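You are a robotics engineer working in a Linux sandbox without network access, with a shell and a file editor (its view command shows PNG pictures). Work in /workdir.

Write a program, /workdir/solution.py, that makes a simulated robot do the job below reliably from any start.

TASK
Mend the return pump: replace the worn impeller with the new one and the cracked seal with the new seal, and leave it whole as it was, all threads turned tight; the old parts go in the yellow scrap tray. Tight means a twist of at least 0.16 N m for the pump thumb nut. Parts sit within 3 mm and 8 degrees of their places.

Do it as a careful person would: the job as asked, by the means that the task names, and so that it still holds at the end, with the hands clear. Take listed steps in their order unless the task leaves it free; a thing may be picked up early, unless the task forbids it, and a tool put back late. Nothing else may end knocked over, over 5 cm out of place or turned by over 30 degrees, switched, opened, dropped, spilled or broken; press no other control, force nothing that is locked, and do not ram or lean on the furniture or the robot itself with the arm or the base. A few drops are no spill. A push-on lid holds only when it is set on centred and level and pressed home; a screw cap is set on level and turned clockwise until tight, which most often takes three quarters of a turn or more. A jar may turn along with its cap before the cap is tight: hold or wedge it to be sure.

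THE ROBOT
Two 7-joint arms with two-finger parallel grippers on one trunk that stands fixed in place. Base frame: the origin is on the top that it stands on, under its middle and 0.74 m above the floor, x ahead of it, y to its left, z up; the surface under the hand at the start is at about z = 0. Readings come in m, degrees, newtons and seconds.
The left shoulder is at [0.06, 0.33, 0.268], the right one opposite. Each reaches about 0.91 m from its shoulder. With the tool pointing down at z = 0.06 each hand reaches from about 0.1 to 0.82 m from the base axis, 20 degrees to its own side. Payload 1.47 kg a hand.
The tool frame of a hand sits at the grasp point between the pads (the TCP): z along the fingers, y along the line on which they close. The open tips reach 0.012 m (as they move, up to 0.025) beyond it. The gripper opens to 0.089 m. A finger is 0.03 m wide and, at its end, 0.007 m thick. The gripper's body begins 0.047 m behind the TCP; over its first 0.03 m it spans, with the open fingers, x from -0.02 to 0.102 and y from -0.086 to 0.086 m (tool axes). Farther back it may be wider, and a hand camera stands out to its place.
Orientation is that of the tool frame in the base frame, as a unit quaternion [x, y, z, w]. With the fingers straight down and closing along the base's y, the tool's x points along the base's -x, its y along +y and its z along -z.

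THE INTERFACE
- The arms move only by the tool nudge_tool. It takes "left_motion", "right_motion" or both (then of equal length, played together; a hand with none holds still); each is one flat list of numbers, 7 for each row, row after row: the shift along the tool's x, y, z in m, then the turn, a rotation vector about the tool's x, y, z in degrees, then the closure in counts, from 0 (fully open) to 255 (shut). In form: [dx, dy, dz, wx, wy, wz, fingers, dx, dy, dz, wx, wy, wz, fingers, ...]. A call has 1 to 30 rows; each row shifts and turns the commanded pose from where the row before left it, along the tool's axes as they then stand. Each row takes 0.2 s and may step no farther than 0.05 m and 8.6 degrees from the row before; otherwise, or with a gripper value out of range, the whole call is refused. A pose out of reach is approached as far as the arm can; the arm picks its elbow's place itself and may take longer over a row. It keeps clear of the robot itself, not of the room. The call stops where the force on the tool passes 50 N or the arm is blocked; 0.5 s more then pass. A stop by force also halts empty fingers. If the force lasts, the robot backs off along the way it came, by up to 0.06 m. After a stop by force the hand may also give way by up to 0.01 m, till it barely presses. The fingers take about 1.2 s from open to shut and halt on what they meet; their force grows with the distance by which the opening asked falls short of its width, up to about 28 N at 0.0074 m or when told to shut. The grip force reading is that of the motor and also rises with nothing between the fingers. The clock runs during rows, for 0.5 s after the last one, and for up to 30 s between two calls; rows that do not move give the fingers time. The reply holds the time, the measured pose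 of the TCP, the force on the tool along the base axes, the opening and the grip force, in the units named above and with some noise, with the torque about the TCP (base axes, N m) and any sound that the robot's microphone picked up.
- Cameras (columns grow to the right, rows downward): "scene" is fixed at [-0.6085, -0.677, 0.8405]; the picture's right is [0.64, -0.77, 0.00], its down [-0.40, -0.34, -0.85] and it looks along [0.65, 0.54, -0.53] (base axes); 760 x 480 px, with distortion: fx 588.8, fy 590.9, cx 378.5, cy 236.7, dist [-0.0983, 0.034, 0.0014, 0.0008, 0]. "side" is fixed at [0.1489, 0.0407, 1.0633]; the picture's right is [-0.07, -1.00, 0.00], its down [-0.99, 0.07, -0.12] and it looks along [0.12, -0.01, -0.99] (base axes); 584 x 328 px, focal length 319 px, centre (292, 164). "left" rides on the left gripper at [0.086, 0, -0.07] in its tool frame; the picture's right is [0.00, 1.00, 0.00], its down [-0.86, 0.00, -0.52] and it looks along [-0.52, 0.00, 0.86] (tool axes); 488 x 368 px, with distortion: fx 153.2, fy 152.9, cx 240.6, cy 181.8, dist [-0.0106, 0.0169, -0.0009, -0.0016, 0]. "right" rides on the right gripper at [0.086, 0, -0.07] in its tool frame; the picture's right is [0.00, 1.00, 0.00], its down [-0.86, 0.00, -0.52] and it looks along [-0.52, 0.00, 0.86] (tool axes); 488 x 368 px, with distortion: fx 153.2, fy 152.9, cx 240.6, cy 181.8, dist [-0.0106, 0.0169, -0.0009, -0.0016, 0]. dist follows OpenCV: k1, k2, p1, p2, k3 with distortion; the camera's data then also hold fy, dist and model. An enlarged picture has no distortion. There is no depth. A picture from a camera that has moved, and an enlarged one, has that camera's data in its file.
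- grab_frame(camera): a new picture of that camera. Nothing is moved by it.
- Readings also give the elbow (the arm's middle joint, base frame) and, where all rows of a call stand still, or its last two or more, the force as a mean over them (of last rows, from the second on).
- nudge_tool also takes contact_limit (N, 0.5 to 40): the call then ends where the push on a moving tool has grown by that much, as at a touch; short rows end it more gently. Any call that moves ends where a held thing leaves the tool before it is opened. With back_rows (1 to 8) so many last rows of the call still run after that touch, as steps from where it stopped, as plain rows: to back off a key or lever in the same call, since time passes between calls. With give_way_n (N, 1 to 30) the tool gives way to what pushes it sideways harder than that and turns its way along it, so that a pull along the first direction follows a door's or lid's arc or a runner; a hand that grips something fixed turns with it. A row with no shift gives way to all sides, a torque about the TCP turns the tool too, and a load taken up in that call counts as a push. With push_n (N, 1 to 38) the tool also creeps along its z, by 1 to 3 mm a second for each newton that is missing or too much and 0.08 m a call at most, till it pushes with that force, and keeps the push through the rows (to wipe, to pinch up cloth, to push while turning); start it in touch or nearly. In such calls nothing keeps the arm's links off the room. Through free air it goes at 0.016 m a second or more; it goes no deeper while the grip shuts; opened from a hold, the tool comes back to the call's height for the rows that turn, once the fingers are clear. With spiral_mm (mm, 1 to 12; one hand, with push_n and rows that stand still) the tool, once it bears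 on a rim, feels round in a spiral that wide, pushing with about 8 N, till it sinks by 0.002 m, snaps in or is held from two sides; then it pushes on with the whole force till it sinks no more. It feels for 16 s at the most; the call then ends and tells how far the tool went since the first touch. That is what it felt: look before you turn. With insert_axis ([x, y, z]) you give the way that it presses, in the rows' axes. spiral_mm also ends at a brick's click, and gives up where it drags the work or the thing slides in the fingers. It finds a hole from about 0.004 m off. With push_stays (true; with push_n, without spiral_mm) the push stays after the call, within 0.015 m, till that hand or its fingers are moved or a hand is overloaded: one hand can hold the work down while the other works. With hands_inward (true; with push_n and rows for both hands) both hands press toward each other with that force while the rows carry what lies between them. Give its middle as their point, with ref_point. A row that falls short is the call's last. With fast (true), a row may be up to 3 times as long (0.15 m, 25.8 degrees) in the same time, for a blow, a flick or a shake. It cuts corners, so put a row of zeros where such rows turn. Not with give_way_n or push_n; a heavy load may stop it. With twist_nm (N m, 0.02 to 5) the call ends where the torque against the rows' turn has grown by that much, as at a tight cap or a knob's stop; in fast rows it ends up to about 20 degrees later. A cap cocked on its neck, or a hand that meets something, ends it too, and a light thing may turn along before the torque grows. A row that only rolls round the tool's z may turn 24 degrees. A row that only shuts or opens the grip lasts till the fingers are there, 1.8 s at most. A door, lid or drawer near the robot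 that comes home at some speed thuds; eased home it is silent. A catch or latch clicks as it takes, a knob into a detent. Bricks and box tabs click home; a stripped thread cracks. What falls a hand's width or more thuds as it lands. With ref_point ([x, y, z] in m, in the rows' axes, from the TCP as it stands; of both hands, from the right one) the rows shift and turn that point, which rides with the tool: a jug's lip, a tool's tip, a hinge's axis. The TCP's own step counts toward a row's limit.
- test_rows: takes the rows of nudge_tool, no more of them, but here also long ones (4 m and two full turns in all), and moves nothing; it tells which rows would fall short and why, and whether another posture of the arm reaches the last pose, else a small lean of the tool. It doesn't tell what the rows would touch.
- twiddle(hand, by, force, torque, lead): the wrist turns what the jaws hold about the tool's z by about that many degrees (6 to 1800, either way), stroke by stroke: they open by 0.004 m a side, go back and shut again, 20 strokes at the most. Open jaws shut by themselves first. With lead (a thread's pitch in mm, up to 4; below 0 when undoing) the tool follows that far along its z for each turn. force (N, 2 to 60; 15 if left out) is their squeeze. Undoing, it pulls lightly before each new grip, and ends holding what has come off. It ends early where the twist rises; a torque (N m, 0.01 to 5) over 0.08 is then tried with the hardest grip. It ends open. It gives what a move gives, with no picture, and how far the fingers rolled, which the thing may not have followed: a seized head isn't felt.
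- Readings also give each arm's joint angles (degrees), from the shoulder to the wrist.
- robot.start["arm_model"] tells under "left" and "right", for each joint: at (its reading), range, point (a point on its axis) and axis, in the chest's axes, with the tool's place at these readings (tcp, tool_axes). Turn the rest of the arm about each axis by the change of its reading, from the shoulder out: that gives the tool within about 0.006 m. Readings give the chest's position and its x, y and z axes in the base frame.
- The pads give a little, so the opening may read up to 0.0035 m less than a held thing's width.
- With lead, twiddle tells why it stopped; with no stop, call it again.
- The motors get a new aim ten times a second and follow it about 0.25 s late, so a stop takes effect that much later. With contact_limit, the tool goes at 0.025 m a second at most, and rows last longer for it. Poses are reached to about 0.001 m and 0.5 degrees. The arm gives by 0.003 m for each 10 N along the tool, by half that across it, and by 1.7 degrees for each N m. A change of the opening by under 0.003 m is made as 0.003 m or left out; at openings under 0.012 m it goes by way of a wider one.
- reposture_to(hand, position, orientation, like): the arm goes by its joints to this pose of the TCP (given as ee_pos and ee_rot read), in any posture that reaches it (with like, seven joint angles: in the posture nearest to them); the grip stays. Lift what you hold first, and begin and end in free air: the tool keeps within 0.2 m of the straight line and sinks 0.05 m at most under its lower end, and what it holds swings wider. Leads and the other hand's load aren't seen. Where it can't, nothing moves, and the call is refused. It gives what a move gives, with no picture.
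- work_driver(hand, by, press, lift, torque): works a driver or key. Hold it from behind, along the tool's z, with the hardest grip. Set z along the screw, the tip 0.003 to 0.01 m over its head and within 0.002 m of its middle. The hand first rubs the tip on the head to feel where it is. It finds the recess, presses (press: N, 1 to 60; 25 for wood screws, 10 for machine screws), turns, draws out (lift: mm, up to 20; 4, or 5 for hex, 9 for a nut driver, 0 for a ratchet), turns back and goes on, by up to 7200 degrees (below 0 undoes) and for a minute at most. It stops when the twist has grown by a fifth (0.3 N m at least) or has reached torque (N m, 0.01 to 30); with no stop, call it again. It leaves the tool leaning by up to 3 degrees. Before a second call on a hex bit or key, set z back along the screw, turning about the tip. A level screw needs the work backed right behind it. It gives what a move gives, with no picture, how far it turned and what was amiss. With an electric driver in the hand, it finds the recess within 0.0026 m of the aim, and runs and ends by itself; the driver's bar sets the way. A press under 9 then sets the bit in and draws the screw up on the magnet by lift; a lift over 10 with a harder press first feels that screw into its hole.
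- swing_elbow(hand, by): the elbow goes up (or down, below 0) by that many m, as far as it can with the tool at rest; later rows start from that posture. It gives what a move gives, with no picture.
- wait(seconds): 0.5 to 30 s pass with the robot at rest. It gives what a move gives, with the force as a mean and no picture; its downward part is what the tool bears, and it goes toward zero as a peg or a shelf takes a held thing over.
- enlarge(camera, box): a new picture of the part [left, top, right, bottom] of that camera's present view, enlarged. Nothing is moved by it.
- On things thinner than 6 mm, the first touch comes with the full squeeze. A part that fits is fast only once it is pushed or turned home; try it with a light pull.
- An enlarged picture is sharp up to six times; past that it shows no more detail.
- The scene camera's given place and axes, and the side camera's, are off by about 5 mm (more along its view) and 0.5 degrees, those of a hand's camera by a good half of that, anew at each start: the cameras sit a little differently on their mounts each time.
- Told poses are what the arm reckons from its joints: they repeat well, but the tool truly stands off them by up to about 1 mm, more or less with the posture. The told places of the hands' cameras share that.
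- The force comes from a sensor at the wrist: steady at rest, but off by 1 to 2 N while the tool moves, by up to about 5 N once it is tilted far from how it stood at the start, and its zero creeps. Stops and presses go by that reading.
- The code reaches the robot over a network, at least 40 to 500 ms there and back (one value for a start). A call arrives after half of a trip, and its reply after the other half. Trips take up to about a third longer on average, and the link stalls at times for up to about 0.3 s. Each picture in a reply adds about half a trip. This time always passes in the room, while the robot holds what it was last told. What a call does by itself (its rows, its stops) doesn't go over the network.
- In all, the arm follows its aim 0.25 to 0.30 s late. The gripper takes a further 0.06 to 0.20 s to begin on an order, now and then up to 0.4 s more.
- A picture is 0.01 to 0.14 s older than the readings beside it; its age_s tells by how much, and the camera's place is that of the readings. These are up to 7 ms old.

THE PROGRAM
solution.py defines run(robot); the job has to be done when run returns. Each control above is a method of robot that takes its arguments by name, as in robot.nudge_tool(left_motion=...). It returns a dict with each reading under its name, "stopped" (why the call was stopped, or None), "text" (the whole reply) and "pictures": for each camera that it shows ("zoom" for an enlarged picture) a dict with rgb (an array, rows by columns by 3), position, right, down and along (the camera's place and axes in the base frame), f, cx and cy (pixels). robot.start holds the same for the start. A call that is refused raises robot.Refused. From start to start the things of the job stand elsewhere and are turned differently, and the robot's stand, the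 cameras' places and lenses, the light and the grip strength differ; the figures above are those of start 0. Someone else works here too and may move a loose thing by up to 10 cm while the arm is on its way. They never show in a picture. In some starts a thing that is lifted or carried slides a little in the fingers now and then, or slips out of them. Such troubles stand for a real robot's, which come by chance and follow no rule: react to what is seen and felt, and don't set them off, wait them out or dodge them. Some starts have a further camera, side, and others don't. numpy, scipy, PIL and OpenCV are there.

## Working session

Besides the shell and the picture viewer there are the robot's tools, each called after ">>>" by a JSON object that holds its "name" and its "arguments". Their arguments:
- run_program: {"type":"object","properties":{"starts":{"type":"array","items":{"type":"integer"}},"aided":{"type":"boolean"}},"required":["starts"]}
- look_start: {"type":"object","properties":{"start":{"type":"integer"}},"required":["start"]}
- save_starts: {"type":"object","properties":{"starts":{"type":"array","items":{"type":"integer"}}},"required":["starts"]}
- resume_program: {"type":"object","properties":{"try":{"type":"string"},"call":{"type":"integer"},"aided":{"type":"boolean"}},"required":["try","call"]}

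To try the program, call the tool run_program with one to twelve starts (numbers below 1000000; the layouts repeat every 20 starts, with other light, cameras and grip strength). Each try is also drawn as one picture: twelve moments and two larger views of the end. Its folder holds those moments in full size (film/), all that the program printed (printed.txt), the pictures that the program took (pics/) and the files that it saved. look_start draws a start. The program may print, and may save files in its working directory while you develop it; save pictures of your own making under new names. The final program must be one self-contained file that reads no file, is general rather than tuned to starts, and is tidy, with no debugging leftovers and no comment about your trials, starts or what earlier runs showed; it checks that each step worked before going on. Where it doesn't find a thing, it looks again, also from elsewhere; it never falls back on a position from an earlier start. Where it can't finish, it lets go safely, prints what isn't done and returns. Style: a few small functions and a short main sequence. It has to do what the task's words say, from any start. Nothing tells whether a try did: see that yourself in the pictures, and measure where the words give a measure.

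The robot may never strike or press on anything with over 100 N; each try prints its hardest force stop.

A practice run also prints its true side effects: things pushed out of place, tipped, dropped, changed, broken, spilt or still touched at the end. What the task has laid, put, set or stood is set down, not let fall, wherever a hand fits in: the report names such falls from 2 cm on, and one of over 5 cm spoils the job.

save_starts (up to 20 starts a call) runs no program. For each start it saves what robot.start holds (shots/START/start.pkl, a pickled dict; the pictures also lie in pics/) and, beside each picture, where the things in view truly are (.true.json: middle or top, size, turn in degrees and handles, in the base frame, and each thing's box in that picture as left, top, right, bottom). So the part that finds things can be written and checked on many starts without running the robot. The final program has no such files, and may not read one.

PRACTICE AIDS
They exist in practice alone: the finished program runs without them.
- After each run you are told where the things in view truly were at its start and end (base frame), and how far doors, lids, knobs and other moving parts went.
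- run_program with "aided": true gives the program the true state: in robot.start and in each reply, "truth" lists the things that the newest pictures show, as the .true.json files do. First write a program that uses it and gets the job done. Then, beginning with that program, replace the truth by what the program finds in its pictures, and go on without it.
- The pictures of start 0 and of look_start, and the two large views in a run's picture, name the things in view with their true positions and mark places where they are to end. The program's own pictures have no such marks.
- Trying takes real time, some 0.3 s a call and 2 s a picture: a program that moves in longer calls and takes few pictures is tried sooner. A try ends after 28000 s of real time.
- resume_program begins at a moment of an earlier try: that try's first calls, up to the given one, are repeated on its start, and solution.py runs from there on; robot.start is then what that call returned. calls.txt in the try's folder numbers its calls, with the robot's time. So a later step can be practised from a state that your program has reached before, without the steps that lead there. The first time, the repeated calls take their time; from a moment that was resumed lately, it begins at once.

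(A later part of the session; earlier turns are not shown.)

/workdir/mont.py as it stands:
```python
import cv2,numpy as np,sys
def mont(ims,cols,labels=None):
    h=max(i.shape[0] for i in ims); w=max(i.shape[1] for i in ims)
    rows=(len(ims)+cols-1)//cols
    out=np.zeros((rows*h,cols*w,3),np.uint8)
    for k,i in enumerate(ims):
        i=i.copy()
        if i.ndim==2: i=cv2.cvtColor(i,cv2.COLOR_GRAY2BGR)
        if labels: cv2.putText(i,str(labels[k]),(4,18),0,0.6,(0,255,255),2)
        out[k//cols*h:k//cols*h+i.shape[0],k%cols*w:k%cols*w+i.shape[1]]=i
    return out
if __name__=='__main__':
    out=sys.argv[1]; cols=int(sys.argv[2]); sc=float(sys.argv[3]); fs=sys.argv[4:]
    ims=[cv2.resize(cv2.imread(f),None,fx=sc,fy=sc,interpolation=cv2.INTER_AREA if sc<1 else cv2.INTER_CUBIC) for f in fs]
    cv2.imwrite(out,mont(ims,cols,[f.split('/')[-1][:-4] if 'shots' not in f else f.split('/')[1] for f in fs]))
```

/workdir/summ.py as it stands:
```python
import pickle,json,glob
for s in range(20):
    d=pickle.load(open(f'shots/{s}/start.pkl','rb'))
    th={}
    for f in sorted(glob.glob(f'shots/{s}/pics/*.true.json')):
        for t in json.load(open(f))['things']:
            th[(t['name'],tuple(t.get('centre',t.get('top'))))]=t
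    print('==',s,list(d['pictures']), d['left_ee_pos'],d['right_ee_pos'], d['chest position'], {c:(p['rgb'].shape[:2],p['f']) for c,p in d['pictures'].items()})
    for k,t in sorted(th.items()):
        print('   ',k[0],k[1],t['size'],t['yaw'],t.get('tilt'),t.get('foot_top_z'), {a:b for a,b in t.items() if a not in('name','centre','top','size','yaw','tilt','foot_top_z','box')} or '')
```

```bash
cd /workdir; ./lg | grep -B1 "  T" | grep -v "^--"; D=$(ls -d runs/*|tail -1); tail -1 $D/calls.txt; rm v/a.png; python3 mont.py v/a.png 5 0.75 $D/a?.png
```

```text
mv r [0.1893, 0.219, 0.1781] yaw -90 F [0.2, -1.3, -0.4] gap 0.018 0.1
   T cracked seal [0.22, 0.163, 0.027]  -59.0 54 [-0.005, 0.058]
mv r [0.2958, -0.3489, 0.1842] yaw -78 F [0.3, -0.5, -0.4] gap 0.0111 27.8
   T new seal [0.272, -0.354, 0.16]  -77.0 0 [0.157, 0.162]
mv r [0.2352, -0.0304, 0.1124] yaw -90 F [0.3, -1.1, 0.3] gap 0.0111 28.5
   T new seal [0.211, -0.03, 0.088]  -89.0 0 [0.085, 0.091]
mv r [0.2334, -0.0304, 0.1051] yaw -90 F [-0.1, -0.9, 0.4] gap 0.0111 28.0
   T new seal [0.209, -0.031, 0.081]  -89.0 0 [0.078, 0.084]
mv r [0.2337, -0.0299, 0.1261] yaw -90 F [0.2, -0.8, -0.3] gap 0.0183 0.0
   T new seal [0.209, -0.031, 0.081]  -89.0 0 [0.078, 0.083]
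mv r [0.21, -0.03, 0.1072] yaw -90 F [-0.4, -0.9, 1.3] gap 0.0417 0.2
   T new seal [0.209, -0.031, 0.081]  -89.0 0 [0.078, 0.083]
fingers 0.0000 r [0.2702, -0.0539, 0.0642] yaw 10 F [0.1, -1.0, 0.0] gap 0.0381 28.1
   T new impeller [0.27, -0.054, 0.026] [0.038, 0.038, 0.052] -58.0 0 [0.0, 0.052]
mv r [0.2695, -0.0539, 0.2048] yaw 10 F [0.2, -0.3, -0.8] gap 0.0381 27.6
   T new impeller [0.269, -0.054, 0.166] [0.038, 0.038, 0.052] -58.0 0 [0.14, 0.192]
mv r [0.2105, -0.03, 0.1514] yaw -90 F [-0.2, -0.4, -1.2] gap 0.0381 27.8
   T new impeller [0.21, -0.03, 0.113] [0.038, 0.038, 0.052] -157.0 0 [0.087, 0.139]
mv r [0.2104, -0.0294, 0.1085] yaw -90 F [0.3, -0.6, -0.3] gap 0.0381 28.2
   T new impeller [0.21, -0.03, 0.07] [0.038, 0.038, 0.052] -157.0 0 [0.044, 0.096]
mv r [0.2089, -0.0314, 0.1993] yaw -90 F [0.2, -0.6, -0.6] gap 0.0495 0.1
   T new impeller [0.21, -0.03, 0.07] [0.038, 0.038, 0.052] -157.0 0 [0.044, 0.096]
mv r [0.2098, -0.0301, 0.1849] yaw -0 F [0.5, -0.5, -1.3] gap 0.03 27.6
   T pump cover [0.196, -0.03, 0.15] [0.114, 0.084, 0.05] -90.0 0 [0.125, 0.176]
mv r [0.2099, -0.0292, 0.1427] yaw -0 F [0.2, -0.4, -0.4] gap 0.03 27.8
   T pump cover [0.197, -0.029, 0.108] [0.114, 0.084, 0.05] -90.0 0 [0.083, 0.133]
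mv r [0.2102, -0.0313, 0.2003] yaw -0 F [0.6, -0.6, -0.3] gap 0.0399 0.0
   T pump cover [0.197, -0.029, 0.108] [0.114, 0.084, 0.05] -90.0 0 [0.083, 0.133]
mv r [0.2102, -0.0782, 0.1562] yaw -0 F [0.0, -0.6, -0.2] gap 0.0 22.5
   T pump thumb nut [0.15, -0.161, 0.009] [0.025, 0.024, 0.017] 0.0 0 [0.0, 0.017]
   T pump thumb nut [0.21, -0.164, 0.009] [0.025, 0.024, 0.017] -19.0 0 [0.0, 0.017]
256 399.4 s enlarge
```

View /workdir/v/a.png

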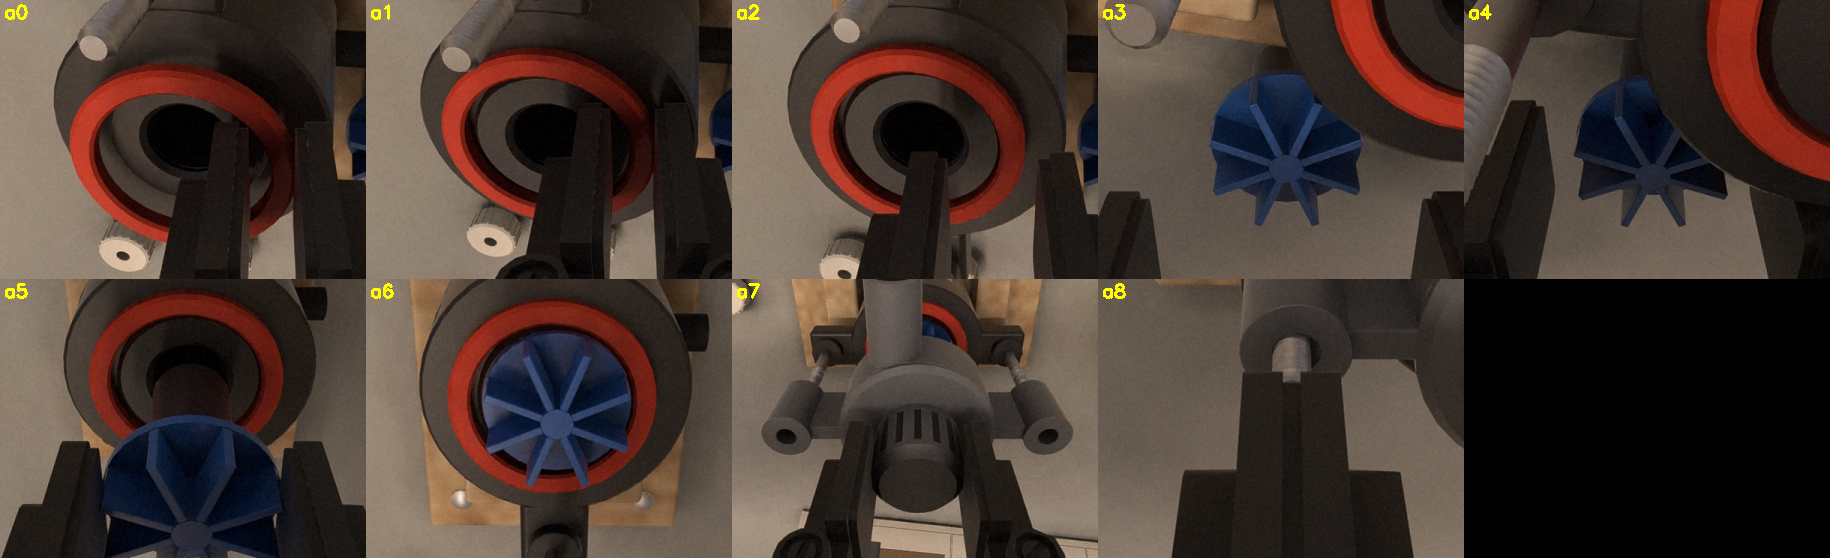

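```bash
cd /workdir; D=runs/016_start0; grep -n "stopped" $D/log.txt | sed 's/ M \[[^]]*\]//; s/"right joints[^"]*"//' | cut -c1-300; tail -14 $D/log.txt | sed 's/ M \[[^]]*\]//' | cut -c1-170; tail -12 $D/calls.txt | tr '\n' ';'
```

```text
4:move [ 0.2341 -0.03    0.0991] r [0.2341, -0.0307, 0.1048] yaw -90 F [0.3, -0.7, 0.2] gap 0.0177 0.0 q [103, -13, -46, 149, -5, 44, -28] t 309.8 [, "stopped in row 6 (right hand): the force on the tool changed by as much as was asked; the commanded pose now lies on the row's line, as far along as 
10:move [0.1891 0.22   0.0611] r [0.1888, 0.2192, 0.0619] yaw -90 F [0.4, -0.5, -0.5] gap 0.0 22.6 q [101, 35, -31, 102, 31, 53, -35] t 317.9 [, 'stopped in row 4 (right hand): the held thing left the tool; the commanded pose is now the measured one']
11:move [0.1891 0.22   0.0261] r [0.1897, 0.2195, 0.0286] yaw -90 F [0.1, -0.3, 0.0] gap 0.0 23.0 q [100, 39, -29, 102, 32, 50, -36] t 322.2 [, "stopped in row 18 (right hand): the force on the tool changed by as much as was asked; the commanded pose now lies on the row's line, as far along as the t
26:move [ 0.2332 -0.0305  0.1002] r [0.2334, -0.0304, 0.1051] yaw -90 F [-0.1, -0.9, 0.4] gap 0.0111 28.0 q [89, -11, -32, 148, 0, 45, -33] t 342.4 [, "stopped in row 6 (right hand): the force on the tool changed by as much as was asked; the commanded pose now lies on the row's line, as far along as
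32:move [ 0.21 -0.03  0.1 ] r [0.21, -0.03, 0.1072] yaw -90 F [-0.4, -0.9, 1.3] gap 0.0417 0.2 q [87, -16, -24, 154, -9, 41, -19] t 349.3 [, "stopped in row 12 (right hand): the force on the tool changed by as much as was asked; the commanded pose now lies on the row's line, as far along as the tool
46:move [ 0.21 -0.03  0.1 ] r [0.2104, -0.0294, 0.1085] yaw -90 F [0.3, -0.6, -0.3] gap 0.0381 28.2 q [84, -15, -22, 153, -8, 41, -20] t 369.8 [, "stopped in row 17 (right hand): the force on the tool changed by as much as was asked; the commanded pose now lies on the row's line, as far along as the
58:move [ 0.21 -0.03  0.13] r [0.2099, -0.0292, 0.1427] yaw -0 F [0.2, -0.4, -0.4] gap 0.03 27.8 q [104, -25, -40, 151, -21, 50, -100] t 386.1 [, "stopped in row 17 (right hand): the force on the tool changed by as much as was asked; the commanded pose now lies on the row's line, as far along as the
67:move [ 0.201  -0.16    0.1805] r [0.2037, -0.1565, 0.0437] yaw -90 F [-0.1, -0.5, -0.8] gap 0.0 22.8 q [66, -28, -23, 178, -22, 30, -25] t 395.5 [, 'stops so far: 1, the hardest at 70 N', 'stopped in row 2 (right hand): the force on the tool passed its limit at 70 N (the readings are from after t
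move [ 0.21 -0.03  0.13] r [0.2099, -0.0292, 0.1427] yaw -0 F [0.2, -0.4, -0.4] gap 0.03 27.8 q [104, -25, -40, 151, -21, 50, -100] t 386.1 ["right joints allow a turn ab
   T pump cover [0.197, -0.029, 0.108] [0.114, 0.084, 0.05] -90.0 0 [0.083, 0.133]
fingers 0.0400 r [0.2098, -0.0292, 0.1426] yaw -0 F [0.2, -0.5, -0.3] gap 0.0399 0.0 q [104, -25, -40, 151, -21, 50, -100] t 387.1 
move [ 0.21 -0.03  0.2 ] r [0.2102, -0.0313, 0.2003] yaw -0 F [0.6, -0.6, -0.3] gap 0.0399 0.0 q [102, -31, -35, 145, -20, 62, -100] t 388.1 
   T pump cover [0.197, -0.029, 0.108] [0.114, 0.084, 0.05] -90.0 0 [0.083, 0.133]
move [ 0.201 -0.16   0.2  ] r [0.2002, -0.1595, 0.199] yaw -0 F [0.3, -0.4, -0.6] gap 0.0399 0.0 q [87, -62, -30, 161, -27, 78, -102] t 389.5 
move [ 0.201 -0.16   0.05 ] r [0.2011, -0.1599, 0.0502] yaw -90 F [0.1, -0.7, -0.4] gap 0.0399 0.0 q [66, -31, -23, 178, -22, 33, -25] t 392.5 
move [ 0.201  -0.16    0.0305] r [0.2052, -0.1535, 0.0397] yaw -90 F [-2.5, 1.8, 18.1] gap 0.0399 0.0 q [65, -27, -24, 179, -24, 25, -26] t 393.3 
fingers 0.0000 r [0.2052, -0.1537, 0.0406] yaw -90 F [-4.2, 1.9, 23.6] gap 0.0228 27.4 q [66, -27, -24, 178, -23, 26, -26] t 394.7 
move [ 0.201  -0.16    0.1805] r [0.2037, -0.1565, 0.0437] yaw -90 F [-0.1, -0.5, -0.8] gap 0.0 22.8 q [66, -28, -23, 178, -22, 30, -25] t 395.5 ["right joints allow a tu
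move [ 0.21  -0.078  0.18 ] r [0.2106, -0.0771, 0.1805] yaw -0 F [0.1, -0.3, -0.2] gap 0.0 22.4 q [95, -39, -33, 154, -23, 62, -102] t 398.5 ["right joints allow a turn a
move [ 0.21  -0.078  0.156] r [0.2102, -0.0782, 0.1562] yaw -0 F [0.0, -0.6, -0.2] gap 0.0 22.5 q [94, -36, -35, 156, -24, 57, -102] t 399.3 ["right joints allow a turn a
   T pump thumb nut [0.15, -0.161, 0.009] [0.025, 0.024, 0.017] 0.0 0 [0.0, 0.017]
   T pump thumb nut [0.21, -0.164, 0.009] [0.025, 0.024, 0.017] -19.0 0 [0.0, 0.017]
245 382.1 s enlarge;246 386.1 s nudge_tool;247 387.1 s nudge_tool;248 388.1 s nudge_tool;249 389.5 s nudge_tool;250 392.5 s nudge_tool;251 393.3 s nudge_tool;252 394.7 s nudge_tool;253 395.5 s nudge_tool;254 398.5 s nudge_tool;255 399.3 s nudge_tool;256 399.4 s enlarge;
```

```bash
cd /workdir; ls; cat lib0.py; cat body.py; cat lg; cat geo.py; cat mont.py; nproc
```

```text
body.py
geo.py
lg
lib0.py
mont.py
pics
runs
shots
solution.py
start0
summ.py
v
import numpy as np, cv2, pickle
from scipy.spatial.transform import Rotation as Rot

_f=open('log.txt','w')
def log(*a): print(*a,file=_f,flush=True)
def down(yaw):
    "tool pointing down; yaw 0: tool x = -base x"
    return Rot.from_euler('z',yaw,degrees=True).as_matrix()@np.diag([-1.,1,-1])
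def cnt(gap): return float(np.clip(255*(1-gap/0.0888),0,255))
def extra(o):
    return [l for l in o['text'].split('\n') if not l.startswith(('left_','right_','chest','clock'))]

class R:
    def __init__(s,robot):
        s.r=robot; s.last=robot.start; s.n=0
        s.grip={h:(255 if s.last[h+'_grasp_force']>3 else cnt(s.last[h+'_finger_gap'])) for h in('left','right')}
        s.cmd={h:s.pose(h) for h in('left','right')}
    def call(s,name,**k):
        o=getattr(s.r,name)(**k)
        if 'left_ee_pos' in o: s.last=o
        if name in('twiddle','reposture_to'): s.cmd[k['hand']]=s.pose(k['hand'])
        return o
    def pose(s,h):
        return np.array(s.last[h+'_ee_pos'],float),Rot.from_quat(s.last[h+'_ee_rot']).as_matrix()
    def yaw(s,h):
        Rm=s.cmd[h][1]; return np.degrees(np.arctan2(-Rm[1,0],-Rm[0,0]))
    def show(s,h,tag=''):
        o=s.last
        log(tag,h[0],o[h+'_ee_pos'],'yaw %.0f'%s.yaw(h),'F',o[h+'_force'],'M',o[h+'_moment'],'gap',o[h+'_finger_gap'],o[h+'_grasp_force'],'q',[round(x) for x in o[h+'_joint angles']],'t',o['clock'],extra(o) if o['stopped'] or len(extra(o))>1 else '')
    def raw(s,h,rows,**k):
        p,Rm=s.cmd[h]
        for i in range(0,len(rows),30):
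            o=s.call('nudge_tool',**{h+'_motion':[float(x) for r in rows[i:i+30] for x in r]},**k)
            for r in rows[i:i+30]:
                p=p+Rm@np.array(r[:3]); Rm=Rm@Rot.from_rotvec(r[3:6],degrees=True).as_matrix()
            if o['stopped']: break
        s.grip[h]=rows[-1][6]
        s.cmd[h]=s.pose(h) if o['stopped'] or 'push_n' in k or 'give_way_n' in k else (p,Rm)
        if np.linalg.norm(o[h+'_force'])<1.5:
            e=s.pose(h)[0]-s.cmd[h][0]
            s.cmd[h]=(s.cmd[h][0]+e*(1 if np.linalg.norm(e)>0.001 else 0.4),s.cmd[h][1])
        return o
    def rows(s,h,p,Rm=None,grip=None,step=0.04,ang=8):
        p0,R0=s.cmd[h]
        if Rm is None: Rm=R0
        if grip is None: grip=s.grip[h]
        rv=Rot.from_matrix(R0.T@Rm).as_rotvec()
        n=int(max(1,np.ceil(np.linalg.norm(p-p0)/step),np.ceil(np.degrees(np.linalg.norm(rv))/ang)))
        out=[];Rc=R0
        for i in range(n):
            d=Rc.T@(np.array(p)-p0)/n
            out.append([*d,*np.degrees(rv/n),grip]); Rc=Rc@Rot.from_rotvec(rv/n).as_matrix()
        return out
    def move(s,h,p,Rm=None,grip=None,step=0.04,ang=8,**k):
        o=s.raw(h,s.rows(h,np.array(p,float),Rm,grip,step,ang),**k)
        s.show(h,'move %s'%np.round(p,4))
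        return o
    def by(s,h,d,**k): return s.move(h,s.cmd[h][0]+d,**k)
    def roll(s,h,deg,dz=0,step=23,**k):
        n=int(np.ceil(abs(deg)/step))
        o=s.raw(h,[[0,0,dz/n,0,0,deg/n,s.grip[h]]]*n,**k); s.show(h,'roll %.0f'%deg); return o
    def fingers(s,h,gap):
        o=s.raw(h,[[0,0,0,0,0,0,cnt(gap)]]); s.show(h,'fingers %.4f'%gap); return o
    def save(s,pic,name):
        cv2.imwrite(name+'.png',pic['rgb'][...,::-1])
        pickle.dump({k:v for k,v in pic.items()},open(name+'.pkl','wb'))
    def zoom(s,cam,box,name):
        o=s.call('enlarge',camera=cam,box=[int(b) for b in box]); p=o['pictures']['zoom']; s.save(p,name); return p
    def grab(s,cam,name=None):
        o=s.call('grab_frame',camera=cam); p=o['pictures'][cam]
        if name: s.save(p,name)
        return p
    def camat(s,h):
        if h in('scene','side'): return s.r.start['pictures'][h]
        p,Rm=s.pose(h)
        return dict(position=p+Rm@[0.086,0,-0.07],right=Rm@[0,1,0],down=Rm@[-0.857,0,-0.515],along=Rm@[-0.515,0,0.857],f=153.2,cx=240.6,cy=181.8)
    def zoomat(s,h,pt,rad,name):
        c=s.camat(h); d=np.array(pt)-c['position']; z=d@c['along']
        u=c['cx']+c['f']*(d@c['right'])/z; v=c['cy']+c['f']*(d@c['down'])/z; r=c['f']*rad/z
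        W,H={'scene':(760,480),'side':(584,328)}.get(h,(488,368))
        return s.zoom(h,[max(0,u-r*4/3),max(0,v-r),min(W,u+r*4/3),min(H,v+r)],name)
    def lookpose(s,target,dist,yaw,tilt):
        "camera axis tilted from straight down by tilt"
        Rm=down(yaw)@Rot.from_euler('y',31-tilt,degrees=True).as_matrix()
        al=Rm@[-0.515,0,0.857]
        return np.array(target)-al*dist-Rm@[0.086,0,-0.07],Rm
    def truth(s,*names):
        for t in s.last.get('truth',[]):
            if not names or any(n in t['name'] for n in names): log('   T',*[v for k,v in t.items() if k!='box'])
def wallpose(c,yaw):
    Rm=down(yaw)@Rot.from_euler('x',7,degrees=True).as_matrix()
    return np.array(c)+0.021*down(yaw)[:,1]-Rm[:,2]*0.0253,Rm
U=np.array([0,0,1.])
def run(robot):
    r=R(robot); h='right'
    r.fingers(h,0.018)
    p,Rm=wallpose([0.21,-0.03,0.080],-90)
    r.move(h,p+0.05*U,Rm); r.move(h,p+0.006*U); r.move(h,p-0.006*U,step=0.002,contact_limit=2.5); r.by(h,-0.001*U)
    r.fingers(h,0); r.by(h,0.008*U,step=0.004); r.by(h,0.08*U)
    q,_=wallpose([0.165,0.22,0.006],-90)
    r.move(h,[q[0],q[1],0.19]); r.move(h,q+0.03*U); r.move(h,q-0.005*U,step=0.002,contact_limit=2.5); r.fingers(h,0.018); r.by(h,0.15*U); r.truth('crack')
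    r.move(h,[0.21,-0.03,0.2],down(0))
    n,Rn=wallpose([0.273,-0.354,0.018],-78)
    r.move(h,[n[0],n[1],0.2],down(0)); r.move(h,n+0.03*U,Rn); r.move(h,n); r.fingers(h,0); r.by(h,0.14*U); r.truth('new seal')
    r.move(h,p+0.06*U,Rm); r.move(h,p+0.007*U); r.truth('new seal'); r.zoomat(h,[0.21,-0.03,0.08],0.035,'a0')
    t=[t for t in r.last['truth'] if t['name']=='new seal'][0]['centre']
    r.by(h,[0.21-t[0],-0.03-t[1],0])
    r.by(h,-0.012*U,step=0.002,contact_limit=3); r.truth('new seal'); r.zoomat(h,[0.21,-0.03,0.08],0.035,'a1')
    r.fingers(h,0.018); r.by(h,0.02*U); r.truth('new seal'); r.zoomat(h,[0.21,-0.03,0.08],0.035,'a2')
    r.move(h,[0.21,-0.03,0.125],down(-90),grip=cnt(0.041)); r.move(h,[0.21,-0.03,0.1],step=0.002,contact_limit=12); r.truth('new seal')
    r.move(h,[0.21,-0.03,0.2])
    r.fingers(h,0.05)
    r.move(h,[0.27,-0.054,0.2],down(-58+67.5)); r.move(h,[0.27,-0.054,0.1]); r.zoomat(h,[0.27,-0.054,0.04],0.035,'a3')
    r.move(h,[0.27,-0.054,0.065],step=0.004,contact_limit=3); r.zoomat(h,[0.27,-0.054,0.04],0.035,'a4')
    r.fingers(h,0); r.truth('new imp'); r.by(h,0.14*U); r.truth('new imp')
    r.move(h,[0.21,-0.03,0.2],down(-90)); r.move(h,[0.21,-0.03,0.152]); r.truth('new imp'); r.zoomat(h,[0.21,-0.03,0.1],0.035,'a5')
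    r.move(h,[0.21,-0.03,0.1],step=0.003,contact_limit=5); r.truth('new imp')
    r.fingers(h,0.05); r.move(h,[0.21,-0.03,0.2]); r.truth('new imp'); r.zoomat(h,[0.21,-0.03,0.09],0.035,'a6')
    r.move(h,[0.3607,-0.1698,0.2],down(0)); r.move(h,[0.3607,-0.1698,0.0591]); r.fingers(h,0); r.by(h,0.14*U)
    r.move(h,[0.21,-0.03,0.2]); r.move(h,[0.21,-0.03,0.185]); r.truth('cover'); r.zoomat(h,[0.21,-0.03,0.14],0.055,'a7')
    r.move(h,[0.21,-0.03,0.13],step=0.003,contact_limit=6); r.truth('cover')
    r.fingers(h,0.04); r.move(h,[0.21,-0.03,0.2]); r.truth('cover')
    r.move(h,[0.201,-0.16,0.2]); r.move(h,[0.201,-0.16,0.05],down(-90)); r.move(h,[0.201,-0.16,0.0305]); r.fingers(h,0); r.by(h,0.15*U)
    r.move(h,[0.21,-0.078,0.18],down(0)); r.move(h,[0.21,-0.078,0.156]); r.truth('nut'); r.zoomat(h,[0.21,-0.078,0.125],0.02,'a8')
#!/bin/bash
D=${1:-$(ls -d runs/*|tail -1)}; echo $D; sed 's/ M \[[^]]*\]//; s/ q \[[^]]*\]//; s/\[0.054, 0.054, 0.005\]//;s/ t .*//; s/^move \[[^]]*\]/mv/' $D/log.txt | cut -c1-130
import numpy as np, cv2, pickle
def load(f): return pickle.load(open(f,'rb'))
def proj(c,P):
    d=np.asarray(P,float)-c['position']; z=d@c['along']
    x=(d@c['right'])/z; y=(d@c['down'])/z
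    if 'dist' in c:
        k1,k2,p1,p2,k3=c['dist']; r=x*x+y*y; g=1+k1*r+k2*r*r+k3*r**3
        x,y=x*g+2*p1*x*y+p2*(r+2*x*x), y*g+p1*(r+2*y*y)+2*p2*x*y
    return np.stack([c['cx']+c['f']*x,c['cy']+c.get('fy',c['f'])*y],-1)
def ortho(c,cen,half,res):
    g=np.arange(-half,half,res); X,Y=np.meshgrid(-g,-g,indexing='ij')
    uv=proj(c,np.stack([cen[0]+X,cen[1]+Y,np.full_like(X,cen[2])],-1)).astype(np.float32)
    return cv2.remap(c['rgb'],uv[...,0],uv[...,1],cv2.INTER_LINEAR)
import cv2,numpy as np,sys
def mont(ims,cols,labels=None):
    h=max(i.shape[0] for i in ims); w=max(i.shape[1] for i in ims)
    rows=(len(ims)+cols-1)//cols
    out=np.zeros((rows*h,cols*w,3),np.uint8)
    for k,i in enumerate(ims):
        i=i.copy()
        if i.ndim==2: i=cv2.cvtColor(i,cv2.COLOR_GRAY2BGR)
        if labels: cv2.putText(i,str(labels[k]),(4,18),0,0.6,(0,255,255),2)
        out[k//cols*h:k//cols*h+i.shape[0],k%cols*w:k%cols*w+i.shape[1]]=i
    return out
if __name__=='__main__':
    out=sys.argv[1]; cols=int(sys.argv[2]); sc=float(sys.argv[3]); fs=sys.argv[4:]
    ims=[cv2.resize(cv2.imread(f),None,fx=sc,fy=sc,interpolation=cv2.INTER_AREA if sc<1 else cv2.INTER_CUBIC) for f in fs]
    cv2.imwrite(out,mont(ims,cols,[f.split('/')[-1][:-4] if 'shots' not in f else f.split('/')[1] for f in fs]))
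2
```

```bash
cd /workdir; python3 summ.py | head -80; cat shots/0/pics/000_scene.true.json | head -c 3500
```

```text
== 0 ['scene', 'right', 'left', 'side'] [0.4549, 0.082, 0.3741] [0.3639, -0.2863, 0.3403] [-0.0002, -0.0001, 0.2678] {'scene': ((480, 760), 588.8), 'right': ((368, 488), 153.2), 'left': ((368, 488), 153.2), 'side': ((328, 584), 319.4)}
    new impeller (0.27, -0.054, 0.026) [0.038, 0.038, 0.052] -58.0 0 [0.0, 0.052] 
    new seal (0.273, -0.354, 0.02) [0.054, 0.054, 0.005] -78.0 0 [0.017, 0.022] 
    pump cover (0.197, -0.03, 0.108) [0.114, 0.084, 0.05] -90.0 0 [0.083, 0.133] 
    pump leaflet (0.561, 0.042, 0.133) [0.42, 0.193, 0.265] -99.0 0 [0.0, 0.265] 
    pump thumb nut (0.21, -0.078, 0.118) [0.025, 0.024, 0.017] -90.0 0 [0.109, 0.126] 
    pump thumb nut (0.21, 0.018, 0.118) [0.025, 0.024, 0.017] -90.0 0 [0.109, 0.126] 
    spares board (0.264, -0.315, 0.016) [0.17, 0.09, 0.032] -78.0 0 [0.0, 0.032] 
    svc scrap (0.188, 0.192, 0.004) [0.154, 0.094] -54.0 None None 
== 1 ['scene', 'right', 'left', 'side'] [0.3674, 0.2814, 0.3611] [0.3859, -0.0665, 0.3514] [0.0, 0.0, 0.2678] {'scene': ((480, 760), 459.5), 'right': ((368, 488), 153.2), 'left': ((368, 488), 153.2), 'side': ((328, 584), 447.3)}
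    new impeller (0.35, 0.09, 0.026) [0.038, 0.038, 0.052] 89.0 0 [0.0, 0.052] 
    new seal (0.309, -0.259, 0.02) [0.054, 0.054, 0.005] -97.0 0 [0.017, 0.022] 
    pump cover (0.197, 0.07, 0.108) [0.114, 0.084, 0.05] -90.0 0 [0.083, 0.133] 
    pump leaflet (0.573, -0.006, 0.133) [0.42, 0.193, 0.265] -95.0 0 [0.0, 0.265] 
    pump thumb nut (0.21, 0.022, 0.118) [0.025, 0.024, 0.017] -90.0 0 [0.109, 0.126] 
    pump thumb nut (0.21, 0.118, 0.118) [0.025, 0.024, 0.017] -90.0 0 [0.109, 0.126] 
    spares board (0.313, -0.219, 0.016) [0.17, 0.09, 0.032] -97.0 0 [0.0, 0.032] 
    svc scrap (0.276, 0.318, 0.004) [0.154, 0.094] -128.0 None None 
    yellow scrap tray (0.276, 0.318, 0.015) [0.16, 0.1, 0.03] -128.0 0 [0.0, 0.03] 
== 2 ['scene', 'right', 'left', 'side'] [0.4624, 0.0089, 0.3383] [0.4017, -0.4067, 0.3719] [-0.0, -0.0001, 0.2678] {'scene': ((480, 760), 492.3), 'right': ((368, 488), 153.2), 'left': ((368, 488), 153.2), 'side': ((328, 584), 326.0)}
    new impeller (0.12, -0.129, 0.026) [0.038, 0.038, 0.052] 124.0 0 [0.0, 0.052] 
    new seal (0.204, -0.356, 0.02) [0.054, 0.054, 0.005] -111.0 0 [0.017, 0.022] 
    pump cover (0.097, -0.03, 0.108) [0.114, 0.084, 0.05] -90.0 0 [0.083, 0.133] 
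    pump leaflet (0.452, -0.098, 0.133) [0.42, 0.193, 0.265] -96.0 0 [0.0, 0.265] 
    pump thumb nut (0.11, -0.078, 0.118) [0.025, 0.024, 0.017] -90.0 0 [0.109, 0.126] 
    pump thumb nut (0.11, 0.018, 0.118) [0.025, 0.024, 0.017] -90.0 0 [0.109, 0.126] 
    spares board (0.218, -0.319, 0.016) [0.17, 0.09, 0.032] -111.0 0 [0.0, 0.032] 
    svc scrap (0.214, 0.275, 0.004) [0.154, 0.094] -87.0 None None 
== 3 ['scene', 'right', 'left', 'side'] [0.393, 0.2442, 0.3431] [0.3839, -0.0769, 0.3459] [0.0001, -0.0001, 0.2681] {'scene': ((480, 760), 465.5), 'right': ((368, 488), 153.2), 'left': ((368, 488), 153.2), 'side': ((328, 584), 314.3)}
    new impeller (0.195, -0.223, 0.026) [0.038, 0.038, 0.052] 57.0 0 [0.0, 0.052] 
    new seal (0.331, -0.176, 0.02) [0.054, 0.054, 0.005] -94.0 0 [0.017, 0.022] 
    pump cover (0.197, 0.07, 0.108) [0.114, 0.084, 0.05] -90.0 0 [0.083, 0.133] 
    pump leaflet (0.584, -0.003, 0.133) [0.42, 0.193, 0.265] -102.0 0 [0.0, 0.265] 
    pump thumb nut (0.21, 0.022, 0.118) [0.025, 0.024, 0.017] -90.0 0 [0.109, 0.126] 
    pump thumb nut (0.21, 0.118, 0.118) [0.025, 0.024, 0.017] -90.0 0 [0.109, 0.126] 
    spares board (0.333, -0.136, 0.016) [0.17, 0.09, 0.032] -94.0 0 [0.0, 0.032] 
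    svc scrap (0.393, 0.332, 0.004) [0.154, 0.094] -100.0 None None 
    yellow scrap tray (0.393, 0.332, 0.015) [0.16, 0.1, 0.03] -100.0 0 [0.0, 0.03] 
== 4 ['scene', 'right', 'left', 'side'] [0.44, 0.4274, 0.3217] [0.4626, -0.0248, 0.3932] [0.0, -0.0, 0.268] {'scene': ((480, 760), 551.9), 'right': ((368, 488), 153.2), 'left': ((368, 488), 153.2), 'side': ((328, 584), 450.6)}
    new impeller (0.236, 0.048, 0.026) [0.038, 0.038, 0.052] 102.0 0 [0.0, 0.052] 
    new seal (0.189, -0.268, 0.02) [0.054, 0.054, 0.005] -117.0 0 [0.017, 0.022] 
    pump cover (0.147, 0.07, 0.108) [0.114, 0.084, 0.05] -90.0 0 [0.083, 0.133] 
    pump leaflet (0.476, 0.083, 0.133) [0.42, 0.193, 0.265] -87.0 0 [0.0, 0.265] 
    pump thumb nut (0.16, 0.022, 0.118) [0.025, 0.024, 0.017] -90.0 0 [0.109, 0.126] 
    pump thumb nut (0.16, 0.118, 0.118) [0.025, 0.024, 0.017] -90.0 0 [0.109, 0.126] 
    svc scrap (0.221, 0.317, 0.004) [0.154, 0.094] -69.0 None None 
    yellow scrap tray (0.221, 0.317, 0.015) [0.16, 0.1, 0.03] -69.0 0 [0.0, 0.03] 
== 5 ['scene', 'right', 'left', 'side'] [0.3883, 0.4005, 0.3064] [0.318, -0.0405, 0.381] [0.0, 0.0002, 0.2679] {'scene': ((480, 760), 482.0), 'right': ((368, 488), 153.2), 'left': ((368, 488), 153.2), 'side': ((328, 584), 415.9)}
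    new impeller (0.199, -0.278, 0.026) [0.038, 0.038, 0.052] 124.0 0 [0.0, 0.052] 
    new seal (0.211, -0.133, 0.02) [0.054, 0.054, 0.005] -64.0 0 [0.017, 0.022] 
    pump cover (0.147, 0.12, 0.108) [0.114, 0.084, 0.05] -90.0 0 [0.083, 0.133] 
    pump leaflet (0.499, -0.001, 0.133) [0.42, 0.193, 0.265] -100.0 0 [0.0, 0.265] 
    pump thumb nut (0.16, 0.072, 0.118) [0.025, 0.024, 0.017] -90.0 0 [0.109, 0.126] 
    pump thumb nut (0.16, 0.168, 0.118) [0.025, 0.024, 0.017] -90.0 0 [0.109, 0.126] 
    spares board (0.193, -0.097, 0.016) [0.17, 0.09, 0.032] -64.0 0 [0.0, 0.032] 
    svc scrap (0.276, 0.325, 0.004) [0.154, 0.094] -101.0 None None 
    yellow scrap tray (0.276, 0.325, 0.015) [0.16, 0.1, 0.03] -101.0 0 [0.0, 0.03] 
== 6 ['scene', 'right', 'left', 'side'] [0.3909, -0.0326, 0.3323] [0.4011, -0.4399, 0.3799] [0.0002, 0.0, 0.268] {'scene': ((480, 760), 588.8), 'right': ((368, 488), 153.2), 'left': ((368, 488), 153.2), 'side': ((328, 584), 338.6)}
    new impeller (0.363, -0.215, 0.026) [0.038, 0.038, 0.052] 171.0 0 [0.0, 0.052] 
    new seal (0.217, -0.411, 0.02) [0.054, 0.054, 0.005] -108.0 0 [0.017, 0.022] 
    pump cover (0.197, -0.08, 0.108) [0.114, 0.084, 0.05] -90.0 0 [0.083, 0.133] 
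    pump leaflet (0.584, -0.142, 0.133) [0.42, 0.193, 0.265] -87.0 0 [0.0, 0.265] 
    pump thumb nut (0.21, -0.128, 0.118) [0.025, 0.024, 0.017] -90.0 0 [0.109, 0.126] 
    pump thumb nut (0.21, -0.032, 0.118) [0.025, 0.024, 0.017] -90.0 0 [0.109, 0.126] 
    spares board (0.229, -0.373, 0.016) [0.17, 0.09, 0.032] -108.0 0 [0.0, 0.032] 
    svc scrap (0.279, 0.197, 0.004) [0.154, 0.094] -70.0 None None 
    yellow scrap tray (0.279, 0.197, 0.015) [0.16, 0.1, 0.03] -70.0 0 [0.0, 0.03] 
== 7 ['scene', 'right', 'left', 'side'] [0.4048, 0.2261, 0.3141] [0.3736, -0.1179, 0.3687] [-0.0001, -0.0001, 0.268] {'scene': ((480, 760), 533.6), 'right': ((368, 488), 153.2), 'left': ((368, 488), 153.2), 'side': ((328, 584), 450.6)}
    new impeller (0.319, 0.054, 0.026) [0.038, 0.038, 0.052] -122.0 0 [0.0, 0.052] 
    new seal (0.284, -0.277, 0.02) [0.054, 0.054, 0.005] -110.0 0 [0.017, 0.022] 
    pump cover (0.197, 0.07, 0.108) [0.114, 0.084, 0.05] -90.0 0 [0.083, 0.133] 
    pump leaflet (0.589, -0.014, 0.133) [0.42, 0.193, 0.265] -82.0 0 [0.0, 0.265] 
    pump thumb nut (0.21, 0.022, 0.118) [0.025, 0.024, 0.017] -90.0 0 [0.109, 0.126] 
    pump thumb nut (0.21, 0.118, 0.118) [0.025, 0.024, 0.017] -90.0 0 [0.109, 0.126] 
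    spares board (0.298, -0.24, 0.016) [0.17, 0.09, 0.032] -110.0 0 [0.0, 0.032] 
    svc scrap (0.375, 0.244, 0.004) [0.154, 0.094] -97.0 None None 
    yellow scrap tray (0.375, 0.244, 0.015) [0.16, 0.1, 0.03] -97.0 0 [0.0, 0.03] 
== 8 ['scene', 'right', 'left', 'side'] [0.4629, -0.0118, 0.3689] [0.3394, -0.4337, 0.3587] [-0.0001, -0.0001, 0.2679] {'scene': ((480, 760), 525.2), 'right': ((368, 488), 153.2), 'left': ((368, 488), 153.2), 'side': ((328, 584), 349.4)}
    cracked seal (0.16, -0.08, 0.081) [0.054, 0.054, 0.005] -90.0 0 [0.078, 0.083] 
    new impeller (0.275, -0.44, 0.026) [0.038, 0.038, 0.052] 136.0 0 [0.0, 0.052] 
{"time_s": 0.0, "things": [{"name": "new seal", "centre": [0.273, -0.354, 0.02], "size": [0.054, 0.054, 0.005], "yaw": -78.0, "tilt": 0, "foot_top_z": [0.017, 0.022], "box": [515, 336, 542, 355]}, {"name": "new impeller", "centre": [0.27, -0.054, 0.026], "size": [0.038, 0.038, 0.052], "yaw": -58.0, "tilt": 0, "foot_top_z": [0.0, 0.052], "box": [407, 274, 418, 292]}, {"name": "pump cover", "centre": [0.197, -0.03, 0.108], "size": [0.114, 0.084, 0.05], "yaw": -90.0, "tilt": 0, "foot_top_z": [0.083, 0.133], "box": [364, 253, 407, 287]}, {"name": "pump thumb nut", "centre": [0.21, 0.018, 0.118], "size": [0.025, 0.024, 0.017], "yaw": -90.0, "tilt": 0, "foot_top_z": [0.109, 0.126], "box": [362, 248, 374, 260]}, {"name": "pump thumb nut", "centre": [0.21, -0.078, 0.118], "size": [0.025, 0.024, 0.017], "yaw": -90.0, "tilt": 0, "foot_top_z": [0.109, 0.126], "box": [396, 264, 408, 276]}, {"name": "svc scrap", "top": [0.188, 0.192, 0.004], "size": [0.154, 0.094], "yaw": -54.0}, {"name": "pump leaflet", "centre": [0.561, 0.042, 0.133], "size": [0.42, 0.193, 0.265], "yaw": -99.0, "tilt": 0, "foot_top_z": [0.0, 0.265], "box": [367, 113, 534, 267]}, {"name": "spares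 board", "centre": [0.264, -0.315, 0.016], "size": [0.17, 0.09, 0.032], "yaw": -78.0, "tilt": 0, "foot_top_z": [0.0, 0.032], "box": [495, 326, 554, 374]}]}Traceback (most recent call last):
  File "/workdir/summ.py", line 10, in <module>
    print('   ',k[0],k[1],t['size'],t['yaw'],t.get('tilt'),t.get('foot_top_z'), {a:b for a,b in t.items() if a not in('name','centre','top','size','yaw','tilt','foot_top_z','box')} or '')
    ~~~~~^^^^^^^^^^^^^^^^^^^^^^^^^^^^^^^^^^^^^^^^^^^^^^^^^^^^^^^^^^^^^^^^^^^^^^^^^^^^^^^^^^^^^^^^^^^^^^^^^^^^^^^^^^^^^^^^^^^^^^^^^^^^^^^^^^^^^^^^^^^^^^^^^^^^^^^^^^^^^^^^^^^^^^^^^^^^^^^^^^
BrokenPipeError: [Errno 32] Broken pipe
```

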